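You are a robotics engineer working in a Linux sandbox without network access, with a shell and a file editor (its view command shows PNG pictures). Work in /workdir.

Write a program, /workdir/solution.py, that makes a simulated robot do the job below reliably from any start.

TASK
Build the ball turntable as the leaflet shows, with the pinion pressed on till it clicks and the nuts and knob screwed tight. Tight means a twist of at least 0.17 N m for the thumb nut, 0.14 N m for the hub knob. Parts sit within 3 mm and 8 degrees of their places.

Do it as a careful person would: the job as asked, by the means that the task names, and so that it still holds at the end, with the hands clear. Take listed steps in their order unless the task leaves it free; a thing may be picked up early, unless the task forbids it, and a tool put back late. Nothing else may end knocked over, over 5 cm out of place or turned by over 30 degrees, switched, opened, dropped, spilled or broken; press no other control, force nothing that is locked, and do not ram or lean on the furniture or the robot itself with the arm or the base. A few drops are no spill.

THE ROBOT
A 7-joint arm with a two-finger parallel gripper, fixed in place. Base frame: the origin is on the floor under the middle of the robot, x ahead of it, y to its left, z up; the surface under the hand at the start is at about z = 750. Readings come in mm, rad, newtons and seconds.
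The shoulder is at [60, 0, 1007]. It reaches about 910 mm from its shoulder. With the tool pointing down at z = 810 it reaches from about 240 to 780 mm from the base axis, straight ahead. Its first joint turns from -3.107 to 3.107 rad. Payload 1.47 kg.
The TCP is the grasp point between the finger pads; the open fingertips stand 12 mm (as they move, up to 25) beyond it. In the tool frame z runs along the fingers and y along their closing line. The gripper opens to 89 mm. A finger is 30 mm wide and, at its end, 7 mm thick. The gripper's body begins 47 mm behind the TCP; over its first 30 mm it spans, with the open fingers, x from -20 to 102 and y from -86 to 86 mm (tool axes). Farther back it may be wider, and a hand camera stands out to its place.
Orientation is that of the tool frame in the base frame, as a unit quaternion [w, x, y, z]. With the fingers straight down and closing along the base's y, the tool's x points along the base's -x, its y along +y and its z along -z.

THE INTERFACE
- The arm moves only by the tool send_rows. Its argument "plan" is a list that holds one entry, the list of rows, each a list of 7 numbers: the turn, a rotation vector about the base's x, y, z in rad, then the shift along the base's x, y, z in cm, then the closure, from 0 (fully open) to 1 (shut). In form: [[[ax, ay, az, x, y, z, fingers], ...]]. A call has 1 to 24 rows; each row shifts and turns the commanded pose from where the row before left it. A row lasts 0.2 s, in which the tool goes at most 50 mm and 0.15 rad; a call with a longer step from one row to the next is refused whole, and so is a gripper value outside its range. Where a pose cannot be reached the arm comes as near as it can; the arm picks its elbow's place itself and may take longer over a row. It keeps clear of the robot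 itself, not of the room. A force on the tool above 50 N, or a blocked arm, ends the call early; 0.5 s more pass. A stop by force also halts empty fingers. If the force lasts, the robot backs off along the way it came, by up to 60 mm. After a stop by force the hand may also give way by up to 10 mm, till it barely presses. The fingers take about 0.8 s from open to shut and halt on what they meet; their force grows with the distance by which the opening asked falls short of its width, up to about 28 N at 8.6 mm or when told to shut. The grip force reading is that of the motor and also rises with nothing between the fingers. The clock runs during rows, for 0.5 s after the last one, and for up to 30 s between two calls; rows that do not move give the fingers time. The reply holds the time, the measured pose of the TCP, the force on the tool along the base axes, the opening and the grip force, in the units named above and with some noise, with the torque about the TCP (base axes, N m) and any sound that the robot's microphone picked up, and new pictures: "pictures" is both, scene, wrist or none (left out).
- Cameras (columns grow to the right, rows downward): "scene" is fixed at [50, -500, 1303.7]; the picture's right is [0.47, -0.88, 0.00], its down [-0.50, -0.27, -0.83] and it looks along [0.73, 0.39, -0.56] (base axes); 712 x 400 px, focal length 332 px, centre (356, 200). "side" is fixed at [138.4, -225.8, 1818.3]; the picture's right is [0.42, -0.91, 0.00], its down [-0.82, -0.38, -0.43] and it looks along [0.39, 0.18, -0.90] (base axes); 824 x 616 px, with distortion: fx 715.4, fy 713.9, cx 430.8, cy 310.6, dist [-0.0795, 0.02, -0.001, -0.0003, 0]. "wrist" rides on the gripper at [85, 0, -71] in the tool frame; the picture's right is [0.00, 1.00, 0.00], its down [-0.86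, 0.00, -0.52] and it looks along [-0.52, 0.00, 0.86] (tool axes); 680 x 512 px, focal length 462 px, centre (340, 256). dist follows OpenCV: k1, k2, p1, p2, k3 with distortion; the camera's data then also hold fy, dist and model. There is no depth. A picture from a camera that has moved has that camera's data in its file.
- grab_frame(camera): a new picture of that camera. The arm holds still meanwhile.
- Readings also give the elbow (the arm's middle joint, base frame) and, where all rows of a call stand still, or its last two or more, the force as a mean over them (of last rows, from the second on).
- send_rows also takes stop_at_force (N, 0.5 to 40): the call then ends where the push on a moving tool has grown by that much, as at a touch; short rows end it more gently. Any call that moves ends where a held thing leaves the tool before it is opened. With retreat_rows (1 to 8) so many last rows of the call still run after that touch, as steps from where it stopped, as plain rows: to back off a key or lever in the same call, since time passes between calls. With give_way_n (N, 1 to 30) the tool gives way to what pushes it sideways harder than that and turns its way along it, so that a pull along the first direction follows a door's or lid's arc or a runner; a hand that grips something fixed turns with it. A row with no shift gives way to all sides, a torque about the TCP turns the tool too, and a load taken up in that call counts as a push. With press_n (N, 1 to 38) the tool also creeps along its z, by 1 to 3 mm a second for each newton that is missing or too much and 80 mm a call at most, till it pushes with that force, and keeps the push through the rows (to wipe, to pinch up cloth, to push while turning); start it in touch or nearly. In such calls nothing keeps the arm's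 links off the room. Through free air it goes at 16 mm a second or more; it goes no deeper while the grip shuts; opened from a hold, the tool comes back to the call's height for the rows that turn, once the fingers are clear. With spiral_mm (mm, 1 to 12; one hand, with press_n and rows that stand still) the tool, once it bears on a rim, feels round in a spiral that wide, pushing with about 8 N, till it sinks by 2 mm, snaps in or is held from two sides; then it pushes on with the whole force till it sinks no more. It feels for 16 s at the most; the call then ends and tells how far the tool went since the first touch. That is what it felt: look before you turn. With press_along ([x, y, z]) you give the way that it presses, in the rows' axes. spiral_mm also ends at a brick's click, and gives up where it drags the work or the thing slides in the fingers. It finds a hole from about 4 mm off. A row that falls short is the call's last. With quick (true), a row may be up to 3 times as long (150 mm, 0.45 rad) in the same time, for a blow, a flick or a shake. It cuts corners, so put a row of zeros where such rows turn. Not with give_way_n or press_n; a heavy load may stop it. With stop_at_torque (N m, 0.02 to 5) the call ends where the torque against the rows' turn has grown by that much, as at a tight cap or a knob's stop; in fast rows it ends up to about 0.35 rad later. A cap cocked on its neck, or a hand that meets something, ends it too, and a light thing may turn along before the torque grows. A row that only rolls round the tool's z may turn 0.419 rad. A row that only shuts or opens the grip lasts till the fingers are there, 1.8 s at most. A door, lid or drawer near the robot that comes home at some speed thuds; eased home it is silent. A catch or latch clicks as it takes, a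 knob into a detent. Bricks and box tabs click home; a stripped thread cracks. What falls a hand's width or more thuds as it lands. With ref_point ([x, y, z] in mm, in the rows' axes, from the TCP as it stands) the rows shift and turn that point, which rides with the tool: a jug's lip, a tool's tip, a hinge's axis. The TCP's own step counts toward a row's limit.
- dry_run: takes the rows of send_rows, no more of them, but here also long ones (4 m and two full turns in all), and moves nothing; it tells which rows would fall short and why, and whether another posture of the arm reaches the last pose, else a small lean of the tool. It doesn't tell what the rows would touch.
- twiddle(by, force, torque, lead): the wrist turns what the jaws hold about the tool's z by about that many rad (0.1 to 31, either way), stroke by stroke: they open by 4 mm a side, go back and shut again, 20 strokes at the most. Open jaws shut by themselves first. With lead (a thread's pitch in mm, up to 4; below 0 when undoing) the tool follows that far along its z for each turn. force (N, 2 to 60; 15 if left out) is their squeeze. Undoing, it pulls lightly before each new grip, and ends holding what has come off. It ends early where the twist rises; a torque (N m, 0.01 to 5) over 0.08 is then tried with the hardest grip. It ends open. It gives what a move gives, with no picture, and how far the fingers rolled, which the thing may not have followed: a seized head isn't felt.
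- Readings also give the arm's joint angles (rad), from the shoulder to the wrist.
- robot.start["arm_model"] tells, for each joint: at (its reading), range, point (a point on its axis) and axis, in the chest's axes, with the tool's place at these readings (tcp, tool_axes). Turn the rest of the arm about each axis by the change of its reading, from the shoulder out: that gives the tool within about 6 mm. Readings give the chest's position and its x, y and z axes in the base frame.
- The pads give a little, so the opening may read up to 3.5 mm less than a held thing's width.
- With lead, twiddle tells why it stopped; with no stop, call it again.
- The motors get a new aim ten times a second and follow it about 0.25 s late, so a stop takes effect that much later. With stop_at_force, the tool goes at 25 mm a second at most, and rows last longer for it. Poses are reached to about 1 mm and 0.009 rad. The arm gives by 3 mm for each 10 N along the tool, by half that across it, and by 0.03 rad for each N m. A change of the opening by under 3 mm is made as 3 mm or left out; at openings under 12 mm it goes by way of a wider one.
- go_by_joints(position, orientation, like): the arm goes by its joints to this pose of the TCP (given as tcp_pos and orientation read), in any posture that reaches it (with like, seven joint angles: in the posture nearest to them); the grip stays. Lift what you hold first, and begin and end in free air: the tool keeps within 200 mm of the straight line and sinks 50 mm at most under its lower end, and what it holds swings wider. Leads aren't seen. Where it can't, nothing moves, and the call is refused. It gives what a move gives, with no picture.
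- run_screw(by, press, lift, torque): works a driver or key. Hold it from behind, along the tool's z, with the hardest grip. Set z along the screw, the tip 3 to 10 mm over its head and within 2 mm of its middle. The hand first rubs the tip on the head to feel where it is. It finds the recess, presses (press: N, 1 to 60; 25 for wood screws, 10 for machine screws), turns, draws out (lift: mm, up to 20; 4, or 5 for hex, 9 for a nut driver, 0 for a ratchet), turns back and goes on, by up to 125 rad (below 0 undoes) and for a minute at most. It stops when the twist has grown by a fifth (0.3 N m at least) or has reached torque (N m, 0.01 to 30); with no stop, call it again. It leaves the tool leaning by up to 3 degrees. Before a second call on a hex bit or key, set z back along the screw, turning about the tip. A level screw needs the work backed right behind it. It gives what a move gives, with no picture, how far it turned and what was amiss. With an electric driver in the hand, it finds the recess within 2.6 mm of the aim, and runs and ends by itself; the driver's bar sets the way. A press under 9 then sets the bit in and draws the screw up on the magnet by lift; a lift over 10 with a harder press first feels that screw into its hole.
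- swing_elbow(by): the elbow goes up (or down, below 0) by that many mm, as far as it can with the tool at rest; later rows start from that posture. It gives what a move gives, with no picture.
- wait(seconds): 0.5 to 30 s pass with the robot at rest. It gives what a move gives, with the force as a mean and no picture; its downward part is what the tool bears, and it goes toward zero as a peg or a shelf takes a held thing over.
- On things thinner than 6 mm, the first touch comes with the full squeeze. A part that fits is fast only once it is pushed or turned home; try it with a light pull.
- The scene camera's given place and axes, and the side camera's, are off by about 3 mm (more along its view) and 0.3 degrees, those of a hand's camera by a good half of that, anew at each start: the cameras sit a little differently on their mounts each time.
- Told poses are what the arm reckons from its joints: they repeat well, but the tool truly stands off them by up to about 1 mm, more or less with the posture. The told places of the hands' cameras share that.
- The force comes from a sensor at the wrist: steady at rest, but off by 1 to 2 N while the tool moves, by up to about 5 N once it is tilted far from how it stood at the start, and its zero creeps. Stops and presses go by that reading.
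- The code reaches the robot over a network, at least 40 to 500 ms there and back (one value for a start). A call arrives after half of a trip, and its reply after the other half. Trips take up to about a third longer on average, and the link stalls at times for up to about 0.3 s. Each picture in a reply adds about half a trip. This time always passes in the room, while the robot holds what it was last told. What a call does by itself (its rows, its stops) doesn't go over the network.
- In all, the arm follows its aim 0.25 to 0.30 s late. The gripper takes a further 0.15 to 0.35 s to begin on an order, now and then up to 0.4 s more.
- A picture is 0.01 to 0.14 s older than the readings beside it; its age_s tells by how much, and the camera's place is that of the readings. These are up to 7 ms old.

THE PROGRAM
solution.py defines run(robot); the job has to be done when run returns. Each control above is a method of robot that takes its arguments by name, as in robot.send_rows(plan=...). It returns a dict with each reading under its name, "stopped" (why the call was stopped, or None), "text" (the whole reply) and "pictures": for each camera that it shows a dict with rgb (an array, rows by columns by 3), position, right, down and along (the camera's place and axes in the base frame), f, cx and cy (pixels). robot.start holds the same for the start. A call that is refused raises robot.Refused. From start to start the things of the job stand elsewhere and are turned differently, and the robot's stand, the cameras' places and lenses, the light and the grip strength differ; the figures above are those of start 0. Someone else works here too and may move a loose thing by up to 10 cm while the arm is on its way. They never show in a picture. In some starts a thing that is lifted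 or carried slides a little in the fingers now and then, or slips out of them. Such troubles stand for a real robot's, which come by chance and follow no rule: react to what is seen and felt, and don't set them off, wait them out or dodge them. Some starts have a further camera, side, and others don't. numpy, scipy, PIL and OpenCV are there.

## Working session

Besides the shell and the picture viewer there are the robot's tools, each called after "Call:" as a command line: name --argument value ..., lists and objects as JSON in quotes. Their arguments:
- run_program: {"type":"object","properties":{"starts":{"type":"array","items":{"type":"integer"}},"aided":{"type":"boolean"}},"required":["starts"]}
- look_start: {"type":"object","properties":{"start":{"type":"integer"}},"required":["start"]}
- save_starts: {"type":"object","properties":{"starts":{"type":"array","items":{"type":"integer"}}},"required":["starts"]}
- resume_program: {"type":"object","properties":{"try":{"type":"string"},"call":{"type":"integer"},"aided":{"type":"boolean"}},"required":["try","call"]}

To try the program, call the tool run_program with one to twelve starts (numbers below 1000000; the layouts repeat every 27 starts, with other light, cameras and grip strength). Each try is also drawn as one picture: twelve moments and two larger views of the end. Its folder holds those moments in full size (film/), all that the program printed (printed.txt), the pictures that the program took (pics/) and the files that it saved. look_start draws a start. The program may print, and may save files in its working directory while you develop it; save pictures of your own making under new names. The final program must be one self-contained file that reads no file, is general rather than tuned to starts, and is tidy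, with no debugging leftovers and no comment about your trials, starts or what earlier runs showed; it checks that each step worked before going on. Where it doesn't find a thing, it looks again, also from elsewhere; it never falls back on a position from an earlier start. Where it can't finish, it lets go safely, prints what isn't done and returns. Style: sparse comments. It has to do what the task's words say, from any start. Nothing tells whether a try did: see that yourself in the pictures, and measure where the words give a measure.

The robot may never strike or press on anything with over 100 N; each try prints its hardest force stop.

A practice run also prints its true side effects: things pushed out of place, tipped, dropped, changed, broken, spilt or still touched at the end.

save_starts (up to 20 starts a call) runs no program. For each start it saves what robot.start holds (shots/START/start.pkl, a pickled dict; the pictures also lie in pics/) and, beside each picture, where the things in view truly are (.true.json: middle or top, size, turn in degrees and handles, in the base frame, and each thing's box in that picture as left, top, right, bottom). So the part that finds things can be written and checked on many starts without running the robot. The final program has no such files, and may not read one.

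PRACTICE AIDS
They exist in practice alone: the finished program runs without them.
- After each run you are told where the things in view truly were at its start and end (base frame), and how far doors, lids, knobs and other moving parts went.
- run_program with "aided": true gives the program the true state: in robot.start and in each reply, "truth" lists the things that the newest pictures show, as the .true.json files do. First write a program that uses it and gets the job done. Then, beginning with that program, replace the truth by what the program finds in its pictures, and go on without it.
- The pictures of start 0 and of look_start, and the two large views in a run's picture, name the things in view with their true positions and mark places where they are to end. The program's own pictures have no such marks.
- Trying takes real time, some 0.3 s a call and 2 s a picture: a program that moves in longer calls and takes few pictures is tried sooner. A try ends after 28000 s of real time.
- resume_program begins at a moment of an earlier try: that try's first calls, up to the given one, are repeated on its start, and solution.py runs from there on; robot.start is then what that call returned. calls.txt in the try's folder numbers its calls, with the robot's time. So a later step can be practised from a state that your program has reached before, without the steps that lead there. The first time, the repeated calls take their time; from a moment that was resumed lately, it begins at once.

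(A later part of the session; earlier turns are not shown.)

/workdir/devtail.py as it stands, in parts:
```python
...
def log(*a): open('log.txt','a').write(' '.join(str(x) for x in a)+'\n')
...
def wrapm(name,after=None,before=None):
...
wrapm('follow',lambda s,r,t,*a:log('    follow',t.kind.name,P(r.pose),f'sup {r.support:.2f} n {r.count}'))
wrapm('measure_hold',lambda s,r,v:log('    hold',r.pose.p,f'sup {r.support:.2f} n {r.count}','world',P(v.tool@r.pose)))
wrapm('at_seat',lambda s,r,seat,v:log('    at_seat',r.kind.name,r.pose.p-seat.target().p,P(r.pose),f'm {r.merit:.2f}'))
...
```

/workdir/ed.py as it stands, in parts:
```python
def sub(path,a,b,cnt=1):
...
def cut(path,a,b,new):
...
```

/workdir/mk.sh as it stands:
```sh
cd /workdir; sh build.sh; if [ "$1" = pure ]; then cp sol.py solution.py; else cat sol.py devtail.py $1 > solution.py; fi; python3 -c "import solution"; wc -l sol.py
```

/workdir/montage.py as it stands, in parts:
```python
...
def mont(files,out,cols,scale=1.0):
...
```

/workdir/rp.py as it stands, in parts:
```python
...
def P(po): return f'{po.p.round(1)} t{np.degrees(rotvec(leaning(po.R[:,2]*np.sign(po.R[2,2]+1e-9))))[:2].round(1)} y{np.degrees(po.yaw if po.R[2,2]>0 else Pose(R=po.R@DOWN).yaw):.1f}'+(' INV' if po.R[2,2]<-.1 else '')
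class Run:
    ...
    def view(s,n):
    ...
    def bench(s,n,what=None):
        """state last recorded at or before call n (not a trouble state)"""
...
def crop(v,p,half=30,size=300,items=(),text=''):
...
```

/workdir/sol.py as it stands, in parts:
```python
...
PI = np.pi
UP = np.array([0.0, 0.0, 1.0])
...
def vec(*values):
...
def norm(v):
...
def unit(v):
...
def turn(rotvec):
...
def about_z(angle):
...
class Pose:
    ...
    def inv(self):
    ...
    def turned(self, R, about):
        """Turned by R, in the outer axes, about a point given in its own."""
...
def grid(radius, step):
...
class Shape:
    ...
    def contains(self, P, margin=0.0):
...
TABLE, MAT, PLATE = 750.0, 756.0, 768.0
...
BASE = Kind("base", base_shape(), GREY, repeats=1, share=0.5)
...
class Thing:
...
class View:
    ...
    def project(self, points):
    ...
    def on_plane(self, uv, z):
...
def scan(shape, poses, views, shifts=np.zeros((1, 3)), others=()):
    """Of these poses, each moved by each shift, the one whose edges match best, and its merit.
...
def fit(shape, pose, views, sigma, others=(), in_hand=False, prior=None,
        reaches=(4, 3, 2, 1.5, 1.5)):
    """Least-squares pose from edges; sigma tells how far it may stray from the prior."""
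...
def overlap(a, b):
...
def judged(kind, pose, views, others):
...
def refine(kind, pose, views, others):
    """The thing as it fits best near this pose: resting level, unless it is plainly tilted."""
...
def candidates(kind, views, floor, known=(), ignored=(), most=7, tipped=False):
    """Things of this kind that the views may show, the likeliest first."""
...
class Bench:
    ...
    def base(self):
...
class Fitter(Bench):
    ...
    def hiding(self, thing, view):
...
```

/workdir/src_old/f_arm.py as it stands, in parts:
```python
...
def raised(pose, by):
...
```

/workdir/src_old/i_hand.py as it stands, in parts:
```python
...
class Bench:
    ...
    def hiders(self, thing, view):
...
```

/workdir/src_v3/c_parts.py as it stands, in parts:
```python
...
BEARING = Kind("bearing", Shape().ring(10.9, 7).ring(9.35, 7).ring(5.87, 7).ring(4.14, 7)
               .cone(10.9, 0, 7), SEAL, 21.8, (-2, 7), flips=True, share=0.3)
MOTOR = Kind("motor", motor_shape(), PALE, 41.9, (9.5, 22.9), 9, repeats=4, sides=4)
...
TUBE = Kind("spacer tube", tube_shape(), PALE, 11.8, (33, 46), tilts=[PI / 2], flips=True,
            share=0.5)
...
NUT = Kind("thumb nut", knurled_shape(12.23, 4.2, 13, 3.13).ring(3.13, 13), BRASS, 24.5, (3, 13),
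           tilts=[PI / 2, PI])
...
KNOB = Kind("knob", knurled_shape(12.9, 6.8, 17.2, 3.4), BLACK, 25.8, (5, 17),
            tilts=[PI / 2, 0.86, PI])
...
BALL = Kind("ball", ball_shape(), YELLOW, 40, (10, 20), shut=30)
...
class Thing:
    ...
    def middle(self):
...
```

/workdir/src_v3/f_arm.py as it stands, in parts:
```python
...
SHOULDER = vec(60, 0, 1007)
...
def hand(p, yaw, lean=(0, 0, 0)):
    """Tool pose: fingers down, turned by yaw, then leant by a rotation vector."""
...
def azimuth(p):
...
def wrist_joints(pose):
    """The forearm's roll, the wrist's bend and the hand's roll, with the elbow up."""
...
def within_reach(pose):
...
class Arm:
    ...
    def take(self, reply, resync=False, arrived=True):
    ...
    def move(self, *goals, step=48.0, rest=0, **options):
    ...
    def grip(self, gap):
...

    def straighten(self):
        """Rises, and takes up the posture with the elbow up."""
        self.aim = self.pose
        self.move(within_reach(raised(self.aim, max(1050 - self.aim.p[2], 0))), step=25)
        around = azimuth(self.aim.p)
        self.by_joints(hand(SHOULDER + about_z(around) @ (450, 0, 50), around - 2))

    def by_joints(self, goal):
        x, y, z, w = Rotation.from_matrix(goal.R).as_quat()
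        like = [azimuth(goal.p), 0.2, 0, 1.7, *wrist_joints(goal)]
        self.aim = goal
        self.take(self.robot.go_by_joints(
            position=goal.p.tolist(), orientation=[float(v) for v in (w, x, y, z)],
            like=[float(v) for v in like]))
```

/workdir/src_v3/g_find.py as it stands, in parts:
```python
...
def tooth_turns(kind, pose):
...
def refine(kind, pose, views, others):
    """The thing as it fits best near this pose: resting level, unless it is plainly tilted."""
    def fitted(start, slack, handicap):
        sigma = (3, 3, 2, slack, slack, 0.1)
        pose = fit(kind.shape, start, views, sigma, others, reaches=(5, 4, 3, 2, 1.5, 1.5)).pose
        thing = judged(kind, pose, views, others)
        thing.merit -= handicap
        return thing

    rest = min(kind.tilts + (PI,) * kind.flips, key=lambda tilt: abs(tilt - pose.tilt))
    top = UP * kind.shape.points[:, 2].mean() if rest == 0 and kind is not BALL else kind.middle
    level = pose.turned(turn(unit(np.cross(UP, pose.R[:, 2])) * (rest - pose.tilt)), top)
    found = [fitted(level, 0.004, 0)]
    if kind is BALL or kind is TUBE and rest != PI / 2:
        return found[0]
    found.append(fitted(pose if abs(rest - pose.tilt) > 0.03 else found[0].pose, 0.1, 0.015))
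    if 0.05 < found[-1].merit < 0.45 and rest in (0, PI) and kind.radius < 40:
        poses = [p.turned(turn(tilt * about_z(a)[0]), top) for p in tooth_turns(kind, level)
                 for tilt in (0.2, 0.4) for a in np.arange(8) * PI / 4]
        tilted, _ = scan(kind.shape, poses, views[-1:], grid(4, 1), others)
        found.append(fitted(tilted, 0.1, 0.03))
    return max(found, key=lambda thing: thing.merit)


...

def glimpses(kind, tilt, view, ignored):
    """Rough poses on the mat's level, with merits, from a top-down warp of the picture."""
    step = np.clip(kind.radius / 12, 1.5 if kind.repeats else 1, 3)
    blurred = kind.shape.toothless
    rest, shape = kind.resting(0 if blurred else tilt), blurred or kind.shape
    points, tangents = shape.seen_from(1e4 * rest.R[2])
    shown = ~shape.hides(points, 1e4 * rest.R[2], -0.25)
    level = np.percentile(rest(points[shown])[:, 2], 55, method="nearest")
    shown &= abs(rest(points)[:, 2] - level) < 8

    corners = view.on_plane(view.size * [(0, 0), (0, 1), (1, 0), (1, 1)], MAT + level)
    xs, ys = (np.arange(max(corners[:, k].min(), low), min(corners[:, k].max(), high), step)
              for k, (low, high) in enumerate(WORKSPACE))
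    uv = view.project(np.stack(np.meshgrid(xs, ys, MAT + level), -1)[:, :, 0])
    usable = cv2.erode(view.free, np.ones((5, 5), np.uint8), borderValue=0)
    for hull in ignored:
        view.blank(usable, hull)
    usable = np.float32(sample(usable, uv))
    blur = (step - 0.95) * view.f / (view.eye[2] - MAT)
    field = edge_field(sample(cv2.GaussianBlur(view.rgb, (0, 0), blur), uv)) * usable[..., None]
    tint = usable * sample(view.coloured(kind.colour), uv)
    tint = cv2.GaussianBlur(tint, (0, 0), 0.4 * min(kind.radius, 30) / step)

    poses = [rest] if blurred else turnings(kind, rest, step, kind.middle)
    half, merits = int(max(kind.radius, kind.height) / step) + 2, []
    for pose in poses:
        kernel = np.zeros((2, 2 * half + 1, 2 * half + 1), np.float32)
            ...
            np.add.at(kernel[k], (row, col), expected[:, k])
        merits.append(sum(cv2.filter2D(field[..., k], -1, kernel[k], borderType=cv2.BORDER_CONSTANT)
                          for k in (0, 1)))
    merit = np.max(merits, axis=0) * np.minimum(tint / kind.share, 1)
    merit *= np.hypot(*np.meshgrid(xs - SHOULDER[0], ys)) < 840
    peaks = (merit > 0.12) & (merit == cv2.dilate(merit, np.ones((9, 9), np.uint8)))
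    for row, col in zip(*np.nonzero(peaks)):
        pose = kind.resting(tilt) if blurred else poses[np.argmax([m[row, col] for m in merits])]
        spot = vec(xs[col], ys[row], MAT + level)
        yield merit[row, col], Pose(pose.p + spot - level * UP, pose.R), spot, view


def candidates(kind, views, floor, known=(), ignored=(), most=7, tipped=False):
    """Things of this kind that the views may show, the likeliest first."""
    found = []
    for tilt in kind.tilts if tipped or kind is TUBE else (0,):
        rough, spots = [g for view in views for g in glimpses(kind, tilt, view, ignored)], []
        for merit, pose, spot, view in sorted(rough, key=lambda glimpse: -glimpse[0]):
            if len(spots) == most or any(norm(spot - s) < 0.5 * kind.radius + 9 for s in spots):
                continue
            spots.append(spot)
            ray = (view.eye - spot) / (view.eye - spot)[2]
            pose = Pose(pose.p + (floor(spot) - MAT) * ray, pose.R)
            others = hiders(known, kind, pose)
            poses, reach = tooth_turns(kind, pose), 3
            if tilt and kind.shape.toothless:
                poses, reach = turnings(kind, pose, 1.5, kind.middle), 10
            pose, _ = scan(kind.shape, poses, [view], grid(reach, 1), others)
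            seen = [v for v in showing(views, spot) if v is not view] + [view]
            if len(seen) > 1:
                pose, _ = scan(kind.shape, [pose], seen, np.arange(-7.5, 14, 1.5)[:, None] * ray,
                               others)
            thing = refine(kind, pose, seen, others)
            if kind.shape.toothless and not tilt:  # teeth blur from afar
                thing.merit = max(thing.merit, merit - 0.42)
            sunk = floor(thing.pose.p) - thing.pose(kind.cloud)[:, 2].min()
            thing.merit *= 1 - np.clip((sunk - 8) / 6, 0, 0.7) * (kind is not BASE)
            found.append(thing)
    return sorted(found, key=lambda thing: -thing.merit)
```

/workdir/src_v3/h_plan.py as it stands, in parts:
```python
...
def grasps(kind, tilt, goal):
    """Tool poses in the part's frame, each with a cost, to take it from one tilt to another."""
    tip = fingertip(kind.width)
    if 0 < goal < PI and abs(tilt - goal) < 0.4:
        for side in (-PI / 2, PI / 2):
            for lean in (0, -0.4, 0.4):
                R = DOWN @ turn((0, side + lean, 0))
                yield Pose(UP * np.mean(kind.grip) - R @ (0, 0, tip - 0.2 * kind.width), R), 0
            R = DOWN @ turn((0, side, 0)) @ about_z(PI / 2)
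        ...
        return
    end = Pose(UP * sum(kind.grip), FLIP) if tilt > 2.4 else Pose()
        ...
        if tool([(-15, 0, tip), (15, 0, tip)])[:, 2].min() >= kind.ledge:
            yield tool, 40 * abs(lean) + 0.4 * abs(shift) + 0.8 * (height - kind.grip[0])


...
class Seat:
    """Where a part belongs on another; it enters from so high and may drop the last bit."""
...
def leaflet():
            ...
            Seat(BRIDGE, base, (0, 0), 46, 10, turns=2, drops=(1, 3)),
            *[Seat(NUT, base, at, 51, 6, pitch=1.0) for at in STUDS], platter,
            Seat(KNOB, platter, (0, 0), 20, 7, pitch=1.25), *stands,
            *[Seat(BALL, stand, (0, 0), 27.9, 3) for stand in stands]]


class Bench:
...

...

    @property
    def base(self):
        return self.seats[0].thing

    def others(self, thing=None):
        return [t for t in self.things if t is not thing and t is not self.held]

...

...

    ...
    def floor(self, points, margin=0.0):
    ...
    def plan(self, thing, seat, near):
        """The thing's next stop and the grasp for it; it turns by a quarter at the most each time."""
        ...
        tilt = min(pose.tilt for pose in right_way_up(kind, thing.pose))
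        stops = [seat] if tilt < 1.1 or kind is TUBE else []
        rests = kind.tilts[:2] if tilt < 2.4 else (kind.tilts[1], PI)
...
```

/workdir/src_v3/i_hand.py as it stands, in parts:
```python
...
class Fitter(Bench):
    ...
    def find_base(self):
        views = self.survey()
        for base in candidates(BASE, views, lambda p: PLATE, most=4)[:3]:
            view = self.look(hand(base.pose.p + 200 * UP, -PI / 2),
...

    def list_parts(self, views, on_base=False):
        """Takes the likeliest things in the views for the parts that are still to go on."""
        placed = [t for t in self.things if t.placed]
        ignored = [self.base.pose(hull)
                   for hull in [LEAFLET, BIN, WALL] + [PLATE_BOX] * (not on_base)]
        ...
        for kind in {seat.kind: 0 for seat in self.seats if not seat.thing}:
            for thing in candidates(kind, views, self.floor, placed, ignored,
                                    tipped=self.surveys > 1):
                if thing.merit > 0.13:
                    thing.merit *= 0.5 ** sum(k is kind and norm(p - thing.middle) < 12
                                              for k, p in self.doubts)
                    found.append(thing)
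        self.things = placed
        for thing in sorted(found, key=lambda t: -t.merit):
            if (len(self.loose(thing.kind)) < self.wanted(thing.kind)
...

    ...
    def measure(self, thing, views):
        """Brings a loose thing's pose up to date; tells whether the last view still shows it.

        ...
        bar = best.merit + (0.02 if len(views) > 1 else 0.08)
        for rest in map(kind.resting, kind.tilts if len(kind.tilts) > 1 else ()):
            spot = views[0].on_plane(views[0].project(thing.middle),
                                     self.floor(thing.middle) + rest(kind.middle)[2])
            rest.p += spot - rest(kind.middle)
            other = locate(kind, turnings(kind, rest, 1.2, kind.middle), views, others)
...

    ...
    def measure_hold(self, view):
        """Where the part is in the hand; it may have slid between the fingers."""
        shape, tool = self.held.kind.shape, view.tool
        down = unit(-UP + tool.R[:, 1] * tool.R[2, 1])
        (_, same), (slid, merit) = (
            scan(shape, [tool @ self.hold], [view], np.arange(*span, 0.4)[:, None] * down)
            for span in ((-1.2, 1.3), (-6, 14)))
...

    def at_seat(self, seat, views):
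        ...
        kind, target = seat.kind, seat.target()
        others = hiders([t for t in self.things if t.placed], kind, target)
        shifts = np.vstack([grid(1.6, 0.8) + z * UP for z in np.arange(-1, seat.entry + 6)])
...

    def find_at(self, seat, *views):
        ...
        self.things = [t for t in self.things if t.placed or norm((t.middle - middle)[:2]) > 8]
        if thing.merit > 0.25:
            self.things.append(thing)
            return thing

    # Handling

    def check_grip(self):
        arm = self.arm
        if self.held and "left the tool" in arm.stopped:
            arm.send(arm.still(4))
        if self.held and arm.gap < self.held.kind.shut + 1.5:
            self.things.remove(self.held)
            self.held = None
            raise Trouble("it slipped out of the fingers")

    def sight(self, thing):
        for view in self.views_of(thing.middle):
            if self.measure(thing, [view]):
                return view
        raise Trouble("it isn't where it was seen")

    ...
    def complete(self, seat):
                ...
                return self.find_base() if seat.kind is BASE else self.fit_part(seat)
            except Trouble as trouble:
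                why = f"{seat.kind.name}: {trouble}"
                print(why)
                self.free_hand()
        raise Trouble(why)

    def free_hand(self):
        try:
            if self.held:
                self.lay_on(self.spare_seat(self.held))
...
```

```bash
cd /workdir && cat > v.py <<'EOF'
from rp import *
for s in (100,103,106,108,110):
    r=Run('024',s); vs=[r.view(n) for n in sorted(r.raw)[:5]]
    b=r.bench(60)
    for fl in (PLATE,MAT):
        c=candidates(BASE,vs,lambda p:fl,most=4)
        print(s,fl,[(P(t.pose),round(t.merit,2)) for t in c[:2]],'true',P(b.base.pose))
EOF
python3 v.py
```

```text
100 768.0 [('[581.6  86.6 768.3] t[ 0.1 -0. ] y-0.0', np.float64(0.62)), ('[822.7 -50.1 780.2] t[-0. -0.] y83.5', np.float64(0.16))] true [580.9  86.2 767.9] t[-0.1 -0.1] y0.1
100 756.0 [('[581.7  86.6 768.1] t[ 0. -0.] y-0.0', np.float64(0.62)), ('[827.4 -50.2 775.1] t[-0.4 -1.6] y85.1', np.float64(0.13))] true [580.9  86.2 767.9] t[-0.1 -0.1] y0.1
103 768.0 [('[578.5 -10.9 774. ] t[-1.5  0.6] y-1.5', np.float64(0.31)), ('[461.5 328.6 770.8] t[-0.  0.] y-93.6', np.float64(0.07))] true [580.3 -13.6 768.1] t[-1.1  0.3] y-0.1
103 756.0 [('[580.5 -13.5 767.2] t[0.2 0.1] y-0.0', np.float64(0.63)), ('[459.3 327.9 761.1] t[-0.  0.] y-93.3', np.float64(0.09))] true [580.3 -13.6 768.1] t[-1.1  0.3] y-0.1
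106 768.0 [('[574.7 -62.8 778.6] t[-0.1 -0.3] y-2.0', np.float64(0.33)), ('[579.9   5.8 767.9] t[0.1 0. ] y-179.6', np.float64(0.21))] true [579.9 -63.1 767.6] t[-0.1  0.1] y-0.0
106 756.0 [('[580.1 -63.3 768. ] t[0.1 0.2] y-0.1', np.float64(0.64)), ('[580.    5.8 767.5] t[0. 0.] y-179.7', np.float64(0.21))] true [579.9 -63.1 767.6] t[-0.1  0.1] y-0.0
108 768.0 [('[579.8 -14.  768. ] t[0.  0.2] y-0.1', np.float64(0.6)), ('[389.2 304.1 779.3] t[-0. -0.] y-25.6', np.float64(0.09))] true [579.8 -13.5 767.9] t[-0.1  0.1] y-0.1
108 756.0 [('[579.8 -14.  767.7] t[-0.   0.2] y-0.1', np.float64(0.6)), ('[381.9 304.4 766.9] t[-0. -0.] y-25.6', np.float64(0.11))] true [579.8 -13.5 767.9] t[-0.1  0.1] y-0.1
110 768.0 [('[579.2 -14.2 768.9] t[-0.   0.1] y-0.1', np.float64(0.66)), ('[453.8 315.9 770. ] t[-0.  0.] y-56.0', np.float64(0.09))] true [580.1 -13.8 767.8] t[-0.2  0.1] y-0.0
110 756.0 [('[579.3 -14.2 768.8] t[-0.1  0.1] y-0.1', np.float64(0.66)), ('[452.1 318.9 760.2] t[-0. -0.] y-57.2', np.float64(0.11))] true [580.1 -13.8 767.8] t[-0.2  0.1] y-0.0
```

```bash
cd /workdir && cp -r src src_v4 && cat > e.py <<'EOF'
from ed import *
# glimpses / candidates at any level
sub('g_find.py','''def glimpses(kind, tilt, view, ignored):
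    """Rough poses on the mat's level, with merits, from a top-down warp of the picture."""''','''def glimpses(kind, tilt, view, ground, ignored):
    """Rough poses resting at that height, with merits, from a top-down warp of the picture."""''')
sub('g_find.py','(1, 1)], MAT + level)','(1, 1)], ground + level)')
sub('g_find.py','np.meshgrid(xs, ys, MAT + level)','np.meshgrid(xs, ys, ground + level)')
sub('g_find.py','(view.eye[2] - MAT)','(view.eye[2] - ground)')
sub('g_find.py','vec(xs[col], ys[row], MAT + level)','vec(xs[col], ys[row], ground + level)')
sub('g_find.py','''def candidates(kind, views, floor, known=(), ignored=(), most=7, tipped=False):
    """Things of this kind that the views may show, the likeliest first."""
    found = []
    for tilt in kind.tilts if tipped or kind is TUBE else (0,):
        rough, spots = [g for view in views for g in glimpses(kind, tilt, view, ignored)], []
''','''def candidates(kind, views, floor, known=(), ignored=(), most=7, tipped=False):
    """Things of this kind that the views may show resting on the floor, the likeliest first."""
    found, ground = [], max(floor(SHOULDER), MAT)
    for tilt in kind.tilts if tipped or kind is TUBE else (0,):
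        rough = [g for view in views for g in glimpses(kind, tilt, view, ground, ignored)]
        spots = []
''')
sub('g_find.py','(floor(spot) - MAT) * ray','(floor(spot) - ground) * ray')
sub('g_find.py',' * (kind is not BASE)','')
sub('i_hand.py','lambda p: PLATE, most=4','lambda p: MAT, most=4')

# refusals
cut('f_arm.py','    def straighten(self):',None,'''    def straighten(self):
        """Rises, and takes up the posture with the elbow up."""
        self.aim = self.pose
        self.move(within_reach(raised(self.aim, max(1050 - self.aim.p[2], 0))), step=25)
        around = azimuth(self.aim.p)
        self.by_joints(hand(SHOULDER + about_z(around) @ (450, 0, 50), around - 2))

    def by_joints(self, goal):
        """Where the way is refused, the elbow is lifted first and poses near by are tried."""
        x, y, z, w = Rotation.from_matrix(goal.R).as_quat().tolist()
        for farther in (0, 0, -70, 70):
            aim = Pose(goal.p + farther * unit((goal.p - SHOULDER) * (1, 1, 0)), goal.R)
            like = vec(azimuth(aim.p), 0.2, 0, 1.7, *wrist_joints(aim))
            try:
                return self.take(self.robot.go_by_joints(
                    position=aim.p.tolist(), orientation=[w, x, y, z], like=like.tolist()), True)
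            except self.robot.Refused:
                self.take(self.robot.swing_elbow(by=300), True)
''')
sub('i_hand.py','''            except Trouble as trouble:
                why = f"{seat.kind.name}: {trouble}"
                print(why)
''','''            except (Trouble, self.arm.robot.Refused) as trouble:
                why = f"{seat.kind.name}: {trouble}"
                print(why)
''')
sub('i_hand.py','''    def free_hand(self):
        try:''','''    def free_hand(self):
        self.arm.aim = self.arm.pose
        try:''')

# deeper grips
sub('h_plan.py','0.8 * (height - kind.grip[0])','100 / (kind.grip[1] - height)')
sub('h_plan.py','Seat(NUT, base, at, 51, 6, pitch=1.0)','Seat(NUT, base, at, 51, 6, drops=(5,), pitch=1.0)')
sub('h_plan.py','Seat(KNOB, platter, (0, 0), 20, 7, pitch=1.25)','Seat(KNOB, platter, (0, 0), 20, 7, drops=(5,), pitch=1.25)')
sub('h_plan.py','Seat(BALL, stand, (0, 0), 27.9, 3)','Seat(BALL, stand, (0, 0), 27.9, 6)')
sub('c_parts.py','SEAL, 21.8, (-2, 7)','SEAL, 21.8, (-0.6, 7)')
EOF
python3 e.py && sh mk.sh && grep -n "measure_hold" src/i_hand.py && cat > v.py <<'EOF'
from rp import *
import time
for s,ns,p in ((101,(223,224),(662,-58,828)),(111,(190,191),(533,198,828))):
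    r=Run('024',s); vs=[r.view(n) for n in ns]; b=r.bench(ns[0])
    placed=[t for t in b.things if t.placed]
    t0=time.time()
    for z in np.arange(PLATE,PLATE+91,20):
        c=candidates(NUT,vs,lambda p:z,placed,most=3,tipped=True)
        print(s,z,[(t.middle.round(),round(t.pose.tilt,2),round(float(t.merit),2)) for t in c[:3]])
    print(time.time()-t0)
EOF
python3 v.py
```

```text
1646 sol.py
145:    def measure_hold(self, view):
234:                    return self.measure_hold(view)
257:        self.measure_hold(view)
268:        self.measure_hold(view)
101 768.0 [(array([ 842., -232.,  781.]), np.float64(1.54), 0.11), (array([654., -56., 776.]), np.float64(0.0), 0.0), (array([680., -72., 786.]), np.float64(0.0), 0.0)]
101 788.0 [(array([ 820., -248.,  800.]), np.float64(1.49), 0.1), (array([ 822., -213.,  800.]), np.float64(1.57), 0.04), (array([660., -54., 803.]), np.float64(0.0), 0.02)]
101 808.0 [(array([661., -58., 827.]), np.float64(0.18), 0.49), (array([661., -58., 830.]), np.float64(2.84), 0.43), (array([840., -63., 819.]), np.float64(1.5), 0.23)]
101 828.0 [(array([589., -64., 827.]), np.float64(0.01), 0.6), (array([662., -58., 827.]), np.float64(0.29), 0.47), (array([661., -58., 830.]), np.float64(2.82), 0.45)]
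101 848.0 [(array([661., -60., 845.]), np.float64(0.0), 0.11), (array([779., -71., 857.]), np.float64(1.57), 0.09), (array([662., -64., 864.]), np.float64(3.14), 0.07)]
14.4612877368927
111 768.0 [(array([680., 251., 773.]), np.float64(0.0), 0.55), (array([684., 251., 773.]), np.float64(3.14), 0.38), (array([786., 110., 774.]), np.float64(3.14), 0.27)]
111 788.0 [(array([659., 246., 792.]), np.float64(0.13), 0.43), (array([664., 247., 793.]), np.float64(3.05), 0.36), (array([527., 192., 802.]), np.float64(0.11), 0.23)]
111 808.0 [(array([530., 192., 822.]), np.float64(0.18), 0.54), (array([530., 192., 825.]), np.float64(3.01), 0.36), (array([635., 245., 815.]), np.float64(3.0), 0.14)]
111 828.0 [(array([530., 192., 827.]), np.float64(0.45), 0.3), (array([529., 193., 829.]), np.float64(2.7), 0.26), (array([681., 147., 841.]), np.float64(1.57), 0.08)]
111 848.0 [(array([484., 106., 855.]), np.float64(0.5), 0.45), (array([485., 101., 853.]), np.float64(3.06), 0.35), (array([550., 183., 864.]), np.float64(1.54), 0.11)]
17.76491951942444
```

```bash
cd /workdir && cat > e.py <<'EOF'
from ed import *
sub('i_hand.py','''    def list_parts(self, views, on_base=False):
        """Takes the likeliest things in the views for the parts that are still to go on."""
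        placed = [t for t in self.things if t.placed]
''','''    def trust(self, thing):
        """Halves with each failure to take such a thing from there."""
        return 0.5 ** sum(kind is thing.kind and norm(middle - thing.middle) < 12
                          for kind, middle in self.doubts)

    def list_parts(self, views, on_base=False):
        """Takes the likeliest things in the views for the parts that are still to go on."""
''')
sub('i_hand.py','''self.floor, placed, ignored,
                                    tipped=self.surveys > 1):
                if thing.merit > 0.13:
                    thing.merit *= 0.5 ** sum(k is kind and norm(p - thing.middle) < 12
                                              for k, p in self.doubts)
                    found.append(thing)
        self.things = placed
''','''self.floor, self.placed, ignored,
                                    tipped=self.surveys > 1):
                if thing.merit > 0.13:
                    thing.merit *= self.trust(thing)
                    found.append(thing)
        self.things = self.placed
''')
sub('i_hand.py','hiders([t for t in self.things if t.placed], kind, target)','hiders(self.placed, kind, target)')
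sub('h_plan.py','''    def others(self, thing=None):''','''    @property
    def placed(self):
        return [t for t in self.things if t.placed]

    def others(self, thing=None):''')
sub('i_hand.py','''        if thing.merit > 0.25:
            self.things.append(thing)
            return thing
''','''        if thing.merit > 0.25:
            self.things.append(thing)
            return thing
        self.note_stray(seat.kind, views[-2:])

    def note_stray(self, kind, views):
        """Looks for a part that has come to lie on the work; that one is to be taken first."""
        def touching(thing, margin):
            points = thing.pose(kind.cloud)
            return max(t.kind.shape.contains(t.pose.inv()(points), margin).mean()
                       for t in self.placed)

        found = [thing for z in np.arange(PLATE, PLATE + 91, 20)
                 for thing in candidates(kind, views, lambda p: z, self.placed, most=3, tipped=True)
                 if thing.merit > 0.4 and self.trust(thing) > 0.2
                 and touching(thing, 4) > 0 and touching(thing, 0.5) < 0.4]
        if found:
            stray = Thing(kind, max(found, key=lambda thing: thing.merit).pose, 1.0)
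            self.things = [t for t in self.things if t.placed or not overlap(t, stray)] + [stray]
''')
sub('i_hand.py','''        for rest in map(kind.resting, kind.tilts if len(kind.tilts) > 1 else ()):
            spot = views[0].on_plane(views[0].project(thing.middle),
                                     self.floor(thing.middle) + rest(kind.middle)[2])
''','''        floor, lowest = self.floor(thing.middle), thing.pose(kind.cloud)[:, 2].min()
        ground = lowest if lowest > floor + 15 else floor
        for rest in map(kind.resting, kind.tilts if len(kind.tilts) > 1 else ()):
            spot = views[0].on_plane(views[0].project(thing.middle), ground + rest(kind.middle)[2])
''')
sub('h_plan.py','stops = [seat] if tilt < 1.1 or kind is TUBE else []','stops = [seat] if tilt < (0.15 if seat.pitch else 1.1) or kind is TUBE else []')
sub('i_hand.py','''        shape, tool = self.held.kind.shape, view.tool
        down =''','''        shape, tool = self.held.kind.shape, view.tool
        if shape.ball:  # it gives in the grip, which spoils its outline
            return None
        down =''')
EOF
python3 e.py && sed -i "s/^wrapm('measure_hold',lambda s,r,v:log(/wrapm('measure_hold',lambda s,r,v:r and log(/" devtail.py && cat >> devtail.py <<'EOF'

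wrapm('note_stray',lambda s,r,k,v:log('    STRAY',[P(t.pose) for t in s.things if t.merit==1.0 and not t.placed]))
EOF
sh mk.sh && cat > v.py <<'EOF'
from rp import *
import time
for s,ns,p in ((101,(223,224),(662,-58,828)),(111,(190,191),(533,198,828))):
    r=Run('024',s); vs=[r.view(n) for n in ns]; b=r.bench(ns[0])
    t0=time.time()
    b.note_stray(NUT,vs)
    t=b.things[-1]; print(s,P(t.pose),t.merit,time.time()-t0)
    print(b.measure(t,vs[:1]),P(t.pose)); print(b.measure(t,vs),P(t.pose))
    seat=[x for x in b.seats if not x.thing][0]
    st,pose,tool,op=b.plan(t,seat,vs[0].tool); print(st.at,P(tool),op)
    mont([crop(v,t.middle,30,350,[(NUT.shape,t.pose)]) for v in vs],f'pics/x{s}.png',2)
import cv2
cv2.imwrite('pics/x.png',np.vstack([cv2.imread(f'pics/x{s}.png') for s in (101,111)]))
EOF
python3 v.py
```

```text
1672 sol.py
101 [661.7 -59.  821. ] t[-6.3 -7.9] y-0.0 1.0 14.940250158309937
True [662.7 -58.3 822.5] t[ 1.7 -5.8] y0.4
True [663.8 -58.8 820.2] t[ -4.3 -15.3] y-0.1
[455.16 216.57 750.  ] [664.3 -56.5 852.2] t[ -4.3 -15.3] y179.9 INV 42.5
111 [531.2 191.3 816.1] t[-5.2 -9.1] y-0.2 1.0 17.357912302017212
True [530.6 191.6 817.8] t[-2.  -4.3] y-0.1
True [531.5 191.2 816.6] t[ -6.1 -10.7] y-0.3
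[405.39 317.04 750.  ] [525.8 194.5 846.7] t[ -6.1 -10.7] y-75.3 INV 42.5
```

View /workdir/pics/x.png

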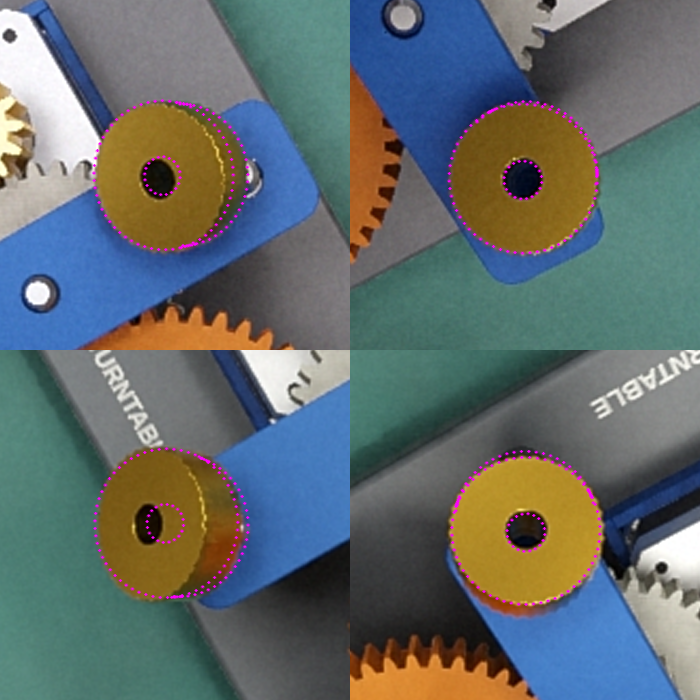

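```bash
cd /workdir && cat > v.py <<'EOF'
from rp import *
import time
ims=[]
for s,ns,p in ((101,(223,224),(662,-58,828)),(111,(190,191),(533,198,828))):
    r=Run('024',s); vs=[r.view(n) for n in ns]; b=r.bench(ns[0])
    t=Thing(NUT,Pose({101:(661.7,-59,821),111:(531.2,191.3,816.1)}[s])); b.things.append(t)
    oth=b.hiding(t,vs[0])
    x=refine(NUT,t.pose,vs,oth); print(P(x.pose),x.merit)
    top=UP*NUT.shape.points[:,2].mean()
    for V,sh in ((vs[-1:],grid(4,1)),(vs,grid(4,1)),(vs,np.vstack([grid(4,1)+z*UP for z in range(-4,9)]))):
        t0=time.time()
        poses=[x.pose.turned(x.pose.R.T,top).turned(turn(tilt*about_z(a)[0]),top) for tilt in (.2,.4) for a in np.arange(8)*PI/4]
        po,m=scan(NUT.shape,poses,V,sh,oth)
        f=fit(NUT.shape,po,vs,(3,3,2,.1,.1,.1),oth,reaches=(5,4,3,2,1.5,1.5)); j=judged(NUT,f.pose,vs,oth)
        print('  ',P(po),round(m,2),'->',P(f.pose),round(j.merit,2),round(time.time()-t0,2))
    ims+=[crop(v,j.middle,30,350,[(NUT.shape,j.pose)]) for v in vs]
mont(ims,'pics/x.png',2)
EOF
python3 v.py
```

```text
[663.  -58.6 819.9] t[-1.5 -9.1] y-0.1 0.5545932459098116
   [663.9 -61.6 820.4] t[-16.2 -16.2] y0.0 0.68 -> [664.6 -59.7 821.6] t[ -9.9 -21.2] y1.6 0.61 0.2
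   [664.9 -58.3 820.4] t[  0.  -22.9] y0.0 0.62 -> [665.1 -58.7 821.6] t[ -4.1 -24.8] y-0.8 0.69 0.32
   [664.9 -58.3 820.4] t[  0.  -22.9] y0.0 0.62 -> [665.1 -58.7 821.6] t[ -4.1 -24.8] y-0.8 0.69 0.47
[532.2 189.7 819.2] t[-16.  -18.1] y0.3 0.49884796466114234
   [531.9 189.7 819.1] t[-16.2 -16.2] y-0.0 0.69 -> [532.1 190.  820.2] t[-15.8 -19.7] y0.6 0.52 0.21
   [531.9 189.7 819.1] t[-16.2 -16.2] y-0.0 0.54 -> [532.1 190.  820.2] t[-15.8 -19.7] y0.6 0.52 0.29
   [531.9 189.7 819.1] t[-16.2 -16.2] y-0.0 0.54 -> [532.1 190.  820.2] t[-15.8 -19.7] y0.6 0.52 0.43
```

View /workdir/pics/x.png

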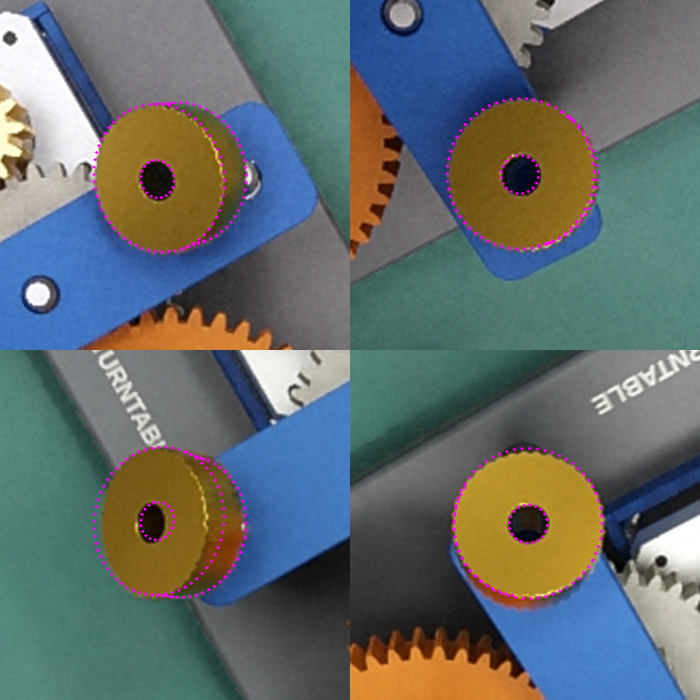

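```bash
cd /workdir && cat > e.py <<'EOF'
from ed import *
sub('g_find.py','''    if 0.05 < found[-1].merit < 0.45 and rest in (0, PI) and kind.radius < 40:
        poses = [p.turned(turn(tilt * about_z(a)[0]), top) for p in tooth_turns(kind, level)
                 for tilt in (0.2, 0.4) for a in np.arange(8) * PI / 4]
''','''    enough = 0.7 if abs(found[-1].pose.tilt - rest) > 0.08 else 0.45
    if 0.05 < found[-1].merit < enough and rest in (0, PI) and kind.radius < 40:
        poses = [p.turned(turn(tilt * about_z(a)[0]), top) for p in tooth_turns(kind, level)
                 for tilt in (0.2, 0.4, 0.6) for a in np.arange(8) * PI / 4]
''')
EOF
python3 e.py; sh mk.sh; cat > v.py <<'EOF'
from rp import *
import time
for s,ns,p in ((101,(223,224),(662,-58,828)),(111,(190,191),(533,198,828))):
    r=Run('024',s); vs=[r.view(n) for n in ns]; b=r.bench(ns[0])
    t0=time.time()
    b.note_stray(NUT,vs)
    t=b.things[-1]; print(s,P(t.pose),t.merit,time.time()-t0)
    print(b.measure(t,vs[:1]),P(t.pose)); print(b.measure(t,vs),P(t.pose))
    seat=[x for x in b.seats if not x.thing][0]
    st,pose,tool,op=b.plan(t,seat,vs[0].tool); print(st.at,P(tool),op)
    mont([crop(v,t.middle,30,250,[(NUT.shape,t.pose)]) for v in vs],f'pics/x{s}.png',2)
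import cv2
cv2.imwrite('pics/x.png',np.hstack([cv2.imread(f'pics/x{s}.png') for s in (101,111)]))
EOF
python3 v.py; cat t10.py; python3 t5.py 1 024
```

```text
1673 sol.py
101 [665.3 -58.7 821.9] t[ -4.2 -26. ] y-1.2 1.0 15.141901731491089
True [665.1 -58.9 821.4] t[ -4.  -25.5] y-1.2
True [665.1 -59.  821.9] t[ -5.6 -24.8] y-1.5
[455.16 216.57 750.  ] [661.2 -54.  851. ] t[ -5.6 -24.8] y-166.5 INV 42.5
111 [531.2 191.3 816.1] t[-5.2 -9.1] y-0.2 1.0 17.594571113586426
True [534.  189.6 821. ] t[-19.5 -34.3] y2.9
True [534.3 189.4 823.6] t[-20.2 -35.2] y2.8
[405.39 317.04 750.  ] [518.3 198.6 845.2] t[-20.2 -35.2] y-58.5 INV 42.5
from t9 import *
import collections
bad=0
for c in CASES:
    if not eval(sys.argv[1]): continue
    b,vs,kind=load(c); b.held=None
    # start from the wrong (upright) guess for tipped, as after a survey
    t=Thing(kind,Pose(c['p']-kind.middle)); res=[]
    for n in (1,2):
        ok=b.measure(t,vs[:n]); res.append((ok,round(t.pose.tilt,2)))
    good=ok and abs(t.pose.tilt-c['t'])<0.35
    s=''
    if c['t']:
        b.things.append(t); seat=next(x for x in b.seats if x.kind is kind)
        for x in b.seats[1:]:
            if x.kind in(MOTOR,PLATTER): x.thing=Thing(x.kind,x.target())
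        t0=time.time()
        try:
            stop,pose,tool,op=b.plan(t,seat,vs[-1].tool); h=tool.inv()@pose
            s=f"{'seat' if stop is seat else stop.tilt} lean {np.arccos(-tool.R[2,2]):.2f} rel {np.arccos(abs(h.R[2,2])):.2f} hold {h.p.round(1)} {time.time()-t0:.1f}s"
        except Trouble: s='NO PLAN'
    if c['t'] or not good or abs(res[0][1]-c['t'])>.35: print(c['run'],c['s'],c['ns'],c['name'],round(c['t'],2),res,'' if good else 'BAD',s,flush=True)
bearing TRUE (0.79, 105) (0.81, 108) (0.82, 104) (0.82, 107) (0.83, 111) med 0.84 FALSE 4 (0.22, 105, [111.0, 622.0], 0.3) (0.2, 109, [152.0, 623.0], 0.2) (0.19, 106, [106.0, 623.0], 0.3) (0.18, 109, [109.0, 623.0], 0.3)
motor TRUE (0.55, 110) (0.56, 105) (0.61, 102) (0.61, 111) (0.62, 100) med 0.62 FALSE 2 (0.14, 101, [-23.0, 361.0], 0.2) (0.13, 101, [-177.0, 625.0], 0.6)
double gear TRUE (0.4, 107) (0.42, 104) (0.42, 111) (0.44, 100) (0.46, 105) med 0.46 FALSE 0
pinion TRUE (0.0, 102) (0.0, 104) (0.49, 105) (0.49, 111) (0.51, 100) med 0.57 FALSE 0
big gear TRUE (0.44, 100) (0.45, 104) (0.45, 105) (0.45, 107) (0.45, 108) med 0.46 FALSE 0
spacer tube TRUE (0.44, 108) (0.49, 107) (0.5, 100) (0.52, 102) (0.52, 103) med 0.54 FALSE 15 (0.29, 108, [-119.0, -132.0], 1.6) (0.27, 106, [112.0, -322.0], 0.0) (0.27, 106, [-121.0, -8.0], 1.5) (0.26, 108, [8.0, -352.0], 1.6)
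bridge TRUE (0.76, 108) (0.77, 104) (0.77, 107) (0.78, 100) (0.78, 105) med 0.79 FALSE 0
thumb nut TRUE (0.72, 102) (0.73, 101) (0.73, 102) (0.75, 108) (0.76, 101) med 0.78 FALSE 2 (0.44, 102, [-114.0, 349.0], 0.0) (0.42, 104, [-125.0, 322.0], 0.0)
platter TRUE (0.51, 107) (0.52, 104) (0.53, 108) (0.55, 100) (0.55, 102) med 0.56 FALSE 0
knob TRUE (0.63, 107) (0.64, 108) (0.66, 104) (0.68, 100) (0.68, 101) med 0.7 FALSE 1 (0.14, 110, [-88.0, -227.0], 0.0)
ball stand TRUE (0.53, 107) (0.55, 100) (0.56, 103) (0.58, 102) (0.58, 110) med 0.66 FALSE 0
ball TRUE (0.66, 107) (0.67, 104) (0.68, 104) (0.68, 108) (0.68, 111) med 0.74 FALSE 0
```

View /workdir/pics/x.png

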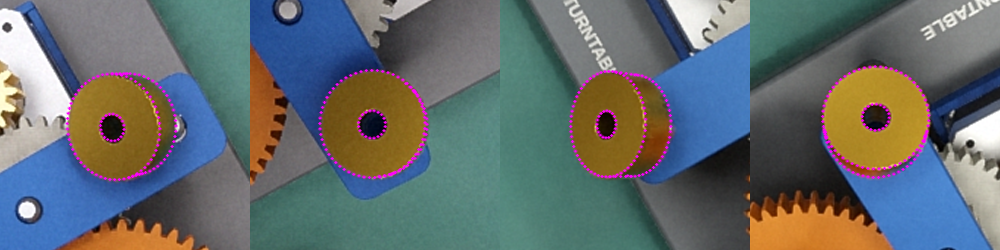

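```bash
cd /workdir && grep -n "#21[6-9]\|#22[0-4]" runs/024_start101/log.txt | cut -c1-170; python3 mkres.py 024 101 222 && cat >> x_res.py <<'EOF'
_init2=Fitter.__init__
def init2(s,robot):
    _init2(s,robot); next(x for x in s.seats if not x.thing).tried=True
Fitter.__init__=init2
EOF
sh mk.sh x_res.py; sed -n '220,225p' runs/024_start101/calls.txt | cut -c1-150
```

```text
351:  #216  2   t=720 [732.5 -74.1 790.1] F [ 0.2 -0.6  0.3] gap 24.9  
352:  #217  2 stop_at=15  t=721 [732.5 -73.7 800. ] F [ 0.2 -0.2 -0.3] gap 24.9  
353:  #218  3  pic t=722 [732.7 -73.4 814.9] F [-0.1 -0.4 -0.4] gap 24.9  
355:  #219  18  pic t=727 [671.6 -62.7 868. ] F [-0.1 -0.1 -0.3] gap 24.9  
358:  #220  1   t=728 [671.2 -63.2 861.5] F [ 0.9 -0.4 -0.4] gap 24.4  
359:  #221  2   t=729 [672.3 -63.1 863.4] F [ 0.6 -0.8  2.2] gap 0.0 STOP row 1: the held thing left the tool 
360:  #222  4   t=731 [672.3 -63.1 863.4] F [ 0.1 -0.3  0.4] gap 0.0  
362:  #223  8  pic t=733 [ 647.1 -107.3  892.7] F [-0.9 -0.1 -1.7] gap 88.7  
363:  #224  19  pic t=738 [680.9 -69.6 908.8] F [ 0.1 -0.1 -0.1] gap 88.7  
[0, 1, 2, 3, 12, 13, 14, 15, 16, 17, None, None, None, None, None, None, None, None, None] <sol.Thing object at 0x7fe4929417b0>
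1673 sol.py
220 728.5 s send_rows
221 729.2 s send_rows
222 730.9 s send_rows
223 733.4 s send_rows
224 738.3 s send_rows
225 742.7 s send_rows
```

Call:
resume_program --try "024_start101" --call 222

```text
start 101: the program ran to its end; ended at 1894 s after 325 calls; force stops 0; side effects: none; picture: runs/026_start101/film.png
truly, at the start (base frame, mm): pancake stepper middle [561.0, 303.0, 771.0], turned 0.0 degrees; double gear middle [667.0, 242.0, 765.0], turned -114.0 degrees; ball bearing middle [618.0, 165.0, 767.0], turned -90.0 degrees; big gear middle [708.0, 108.0, 774.0], turned -90.0 degrees; spacer tube middle [735.0, 230.0, 779.0], turned -90.0 degrees; spacer tube middle [735.0, 184.0, 779.0], turned -90.0 degrees; bridge plate middle [588.0, 105.0, 767.0], turned 0.0 degrees; round platter middle [661.0, -275.0, 766.0], turned 83.0 degrees; ball stand middle [769.0, -380.0, 771.0], turned 100.0 degrees; practice ball middle [518.0, -198.0, 776.0], turned 34.0 degrees; ball stand middle [677.0, -382.0, 771.0], turned -90.0 degrees; practice ball middle [409.0, -326.0, 770.0], turned 179.0 degrees; ball stand middle [609.0, -382.0, 771.0], turned -90.0 degrees; practice ball middle [538.0, -326.0, 776.0], turned 52.0 degrees; thumb nut middle [729.0, -2.0, 762.0], turned -21.0 degrees; thumb nut middle [732.0, -75.0, 762.0], turned -90.0 degrees
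truly, at the end (base frame, mm): pancake stepper middle [630.0, -25.0, 786.0], turned -90.0 degrees; double gear middle [630.0, -63.0, 804.0], turned 173.0 degrees; ball bearing middle [630.0, -110.0, 799.0], turned -120.0 degrees; big gear middle [630.0, -110.0, 821.0], turned -120.0 degrees; spacer tube middle [672.0, -63.0, 791.0], turned -52.0 degrees; spacer tube middle [588.0, -63.0, 791.0], turned -159.0 degrees; bridge plate middle [630.0, -64.0, 816.0], turned 0.0 degrees; round platter middle [630.0, -110.0, 850.0], turned 30.0 degrees; ball stand middle [607.0, -149.0, 861.0], turned -171.0 degrees; practice ball middle [607.0, -69.0, 894.0], turned 169.0 degrees; ball stand middle [677.0, -110.0, 861.0], turned -46.0 degrees; practice ball middle [607.0, -149.0, 894.0], turned -152.0 degrees; ball stand middle [607.0, -69.0, 861.0], turned -33.0 degrees; practice ball middle [677.0, -110.0, 894.0], turned 51.0 degrees; thumb nut middle [588.0, -63.0, 825.0], turned -141.0 degrees; thumb nut middle [672.0, -63.0, 825.0], turned -82.0 degrees
thumb nut: it slipped out of the fingers
platter: it doesn't sit right
platter: it doesn't sit right
ball stand: it slipped out of the fingers
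ball stand: it slipped out of the fingers
The turntable is built.
```

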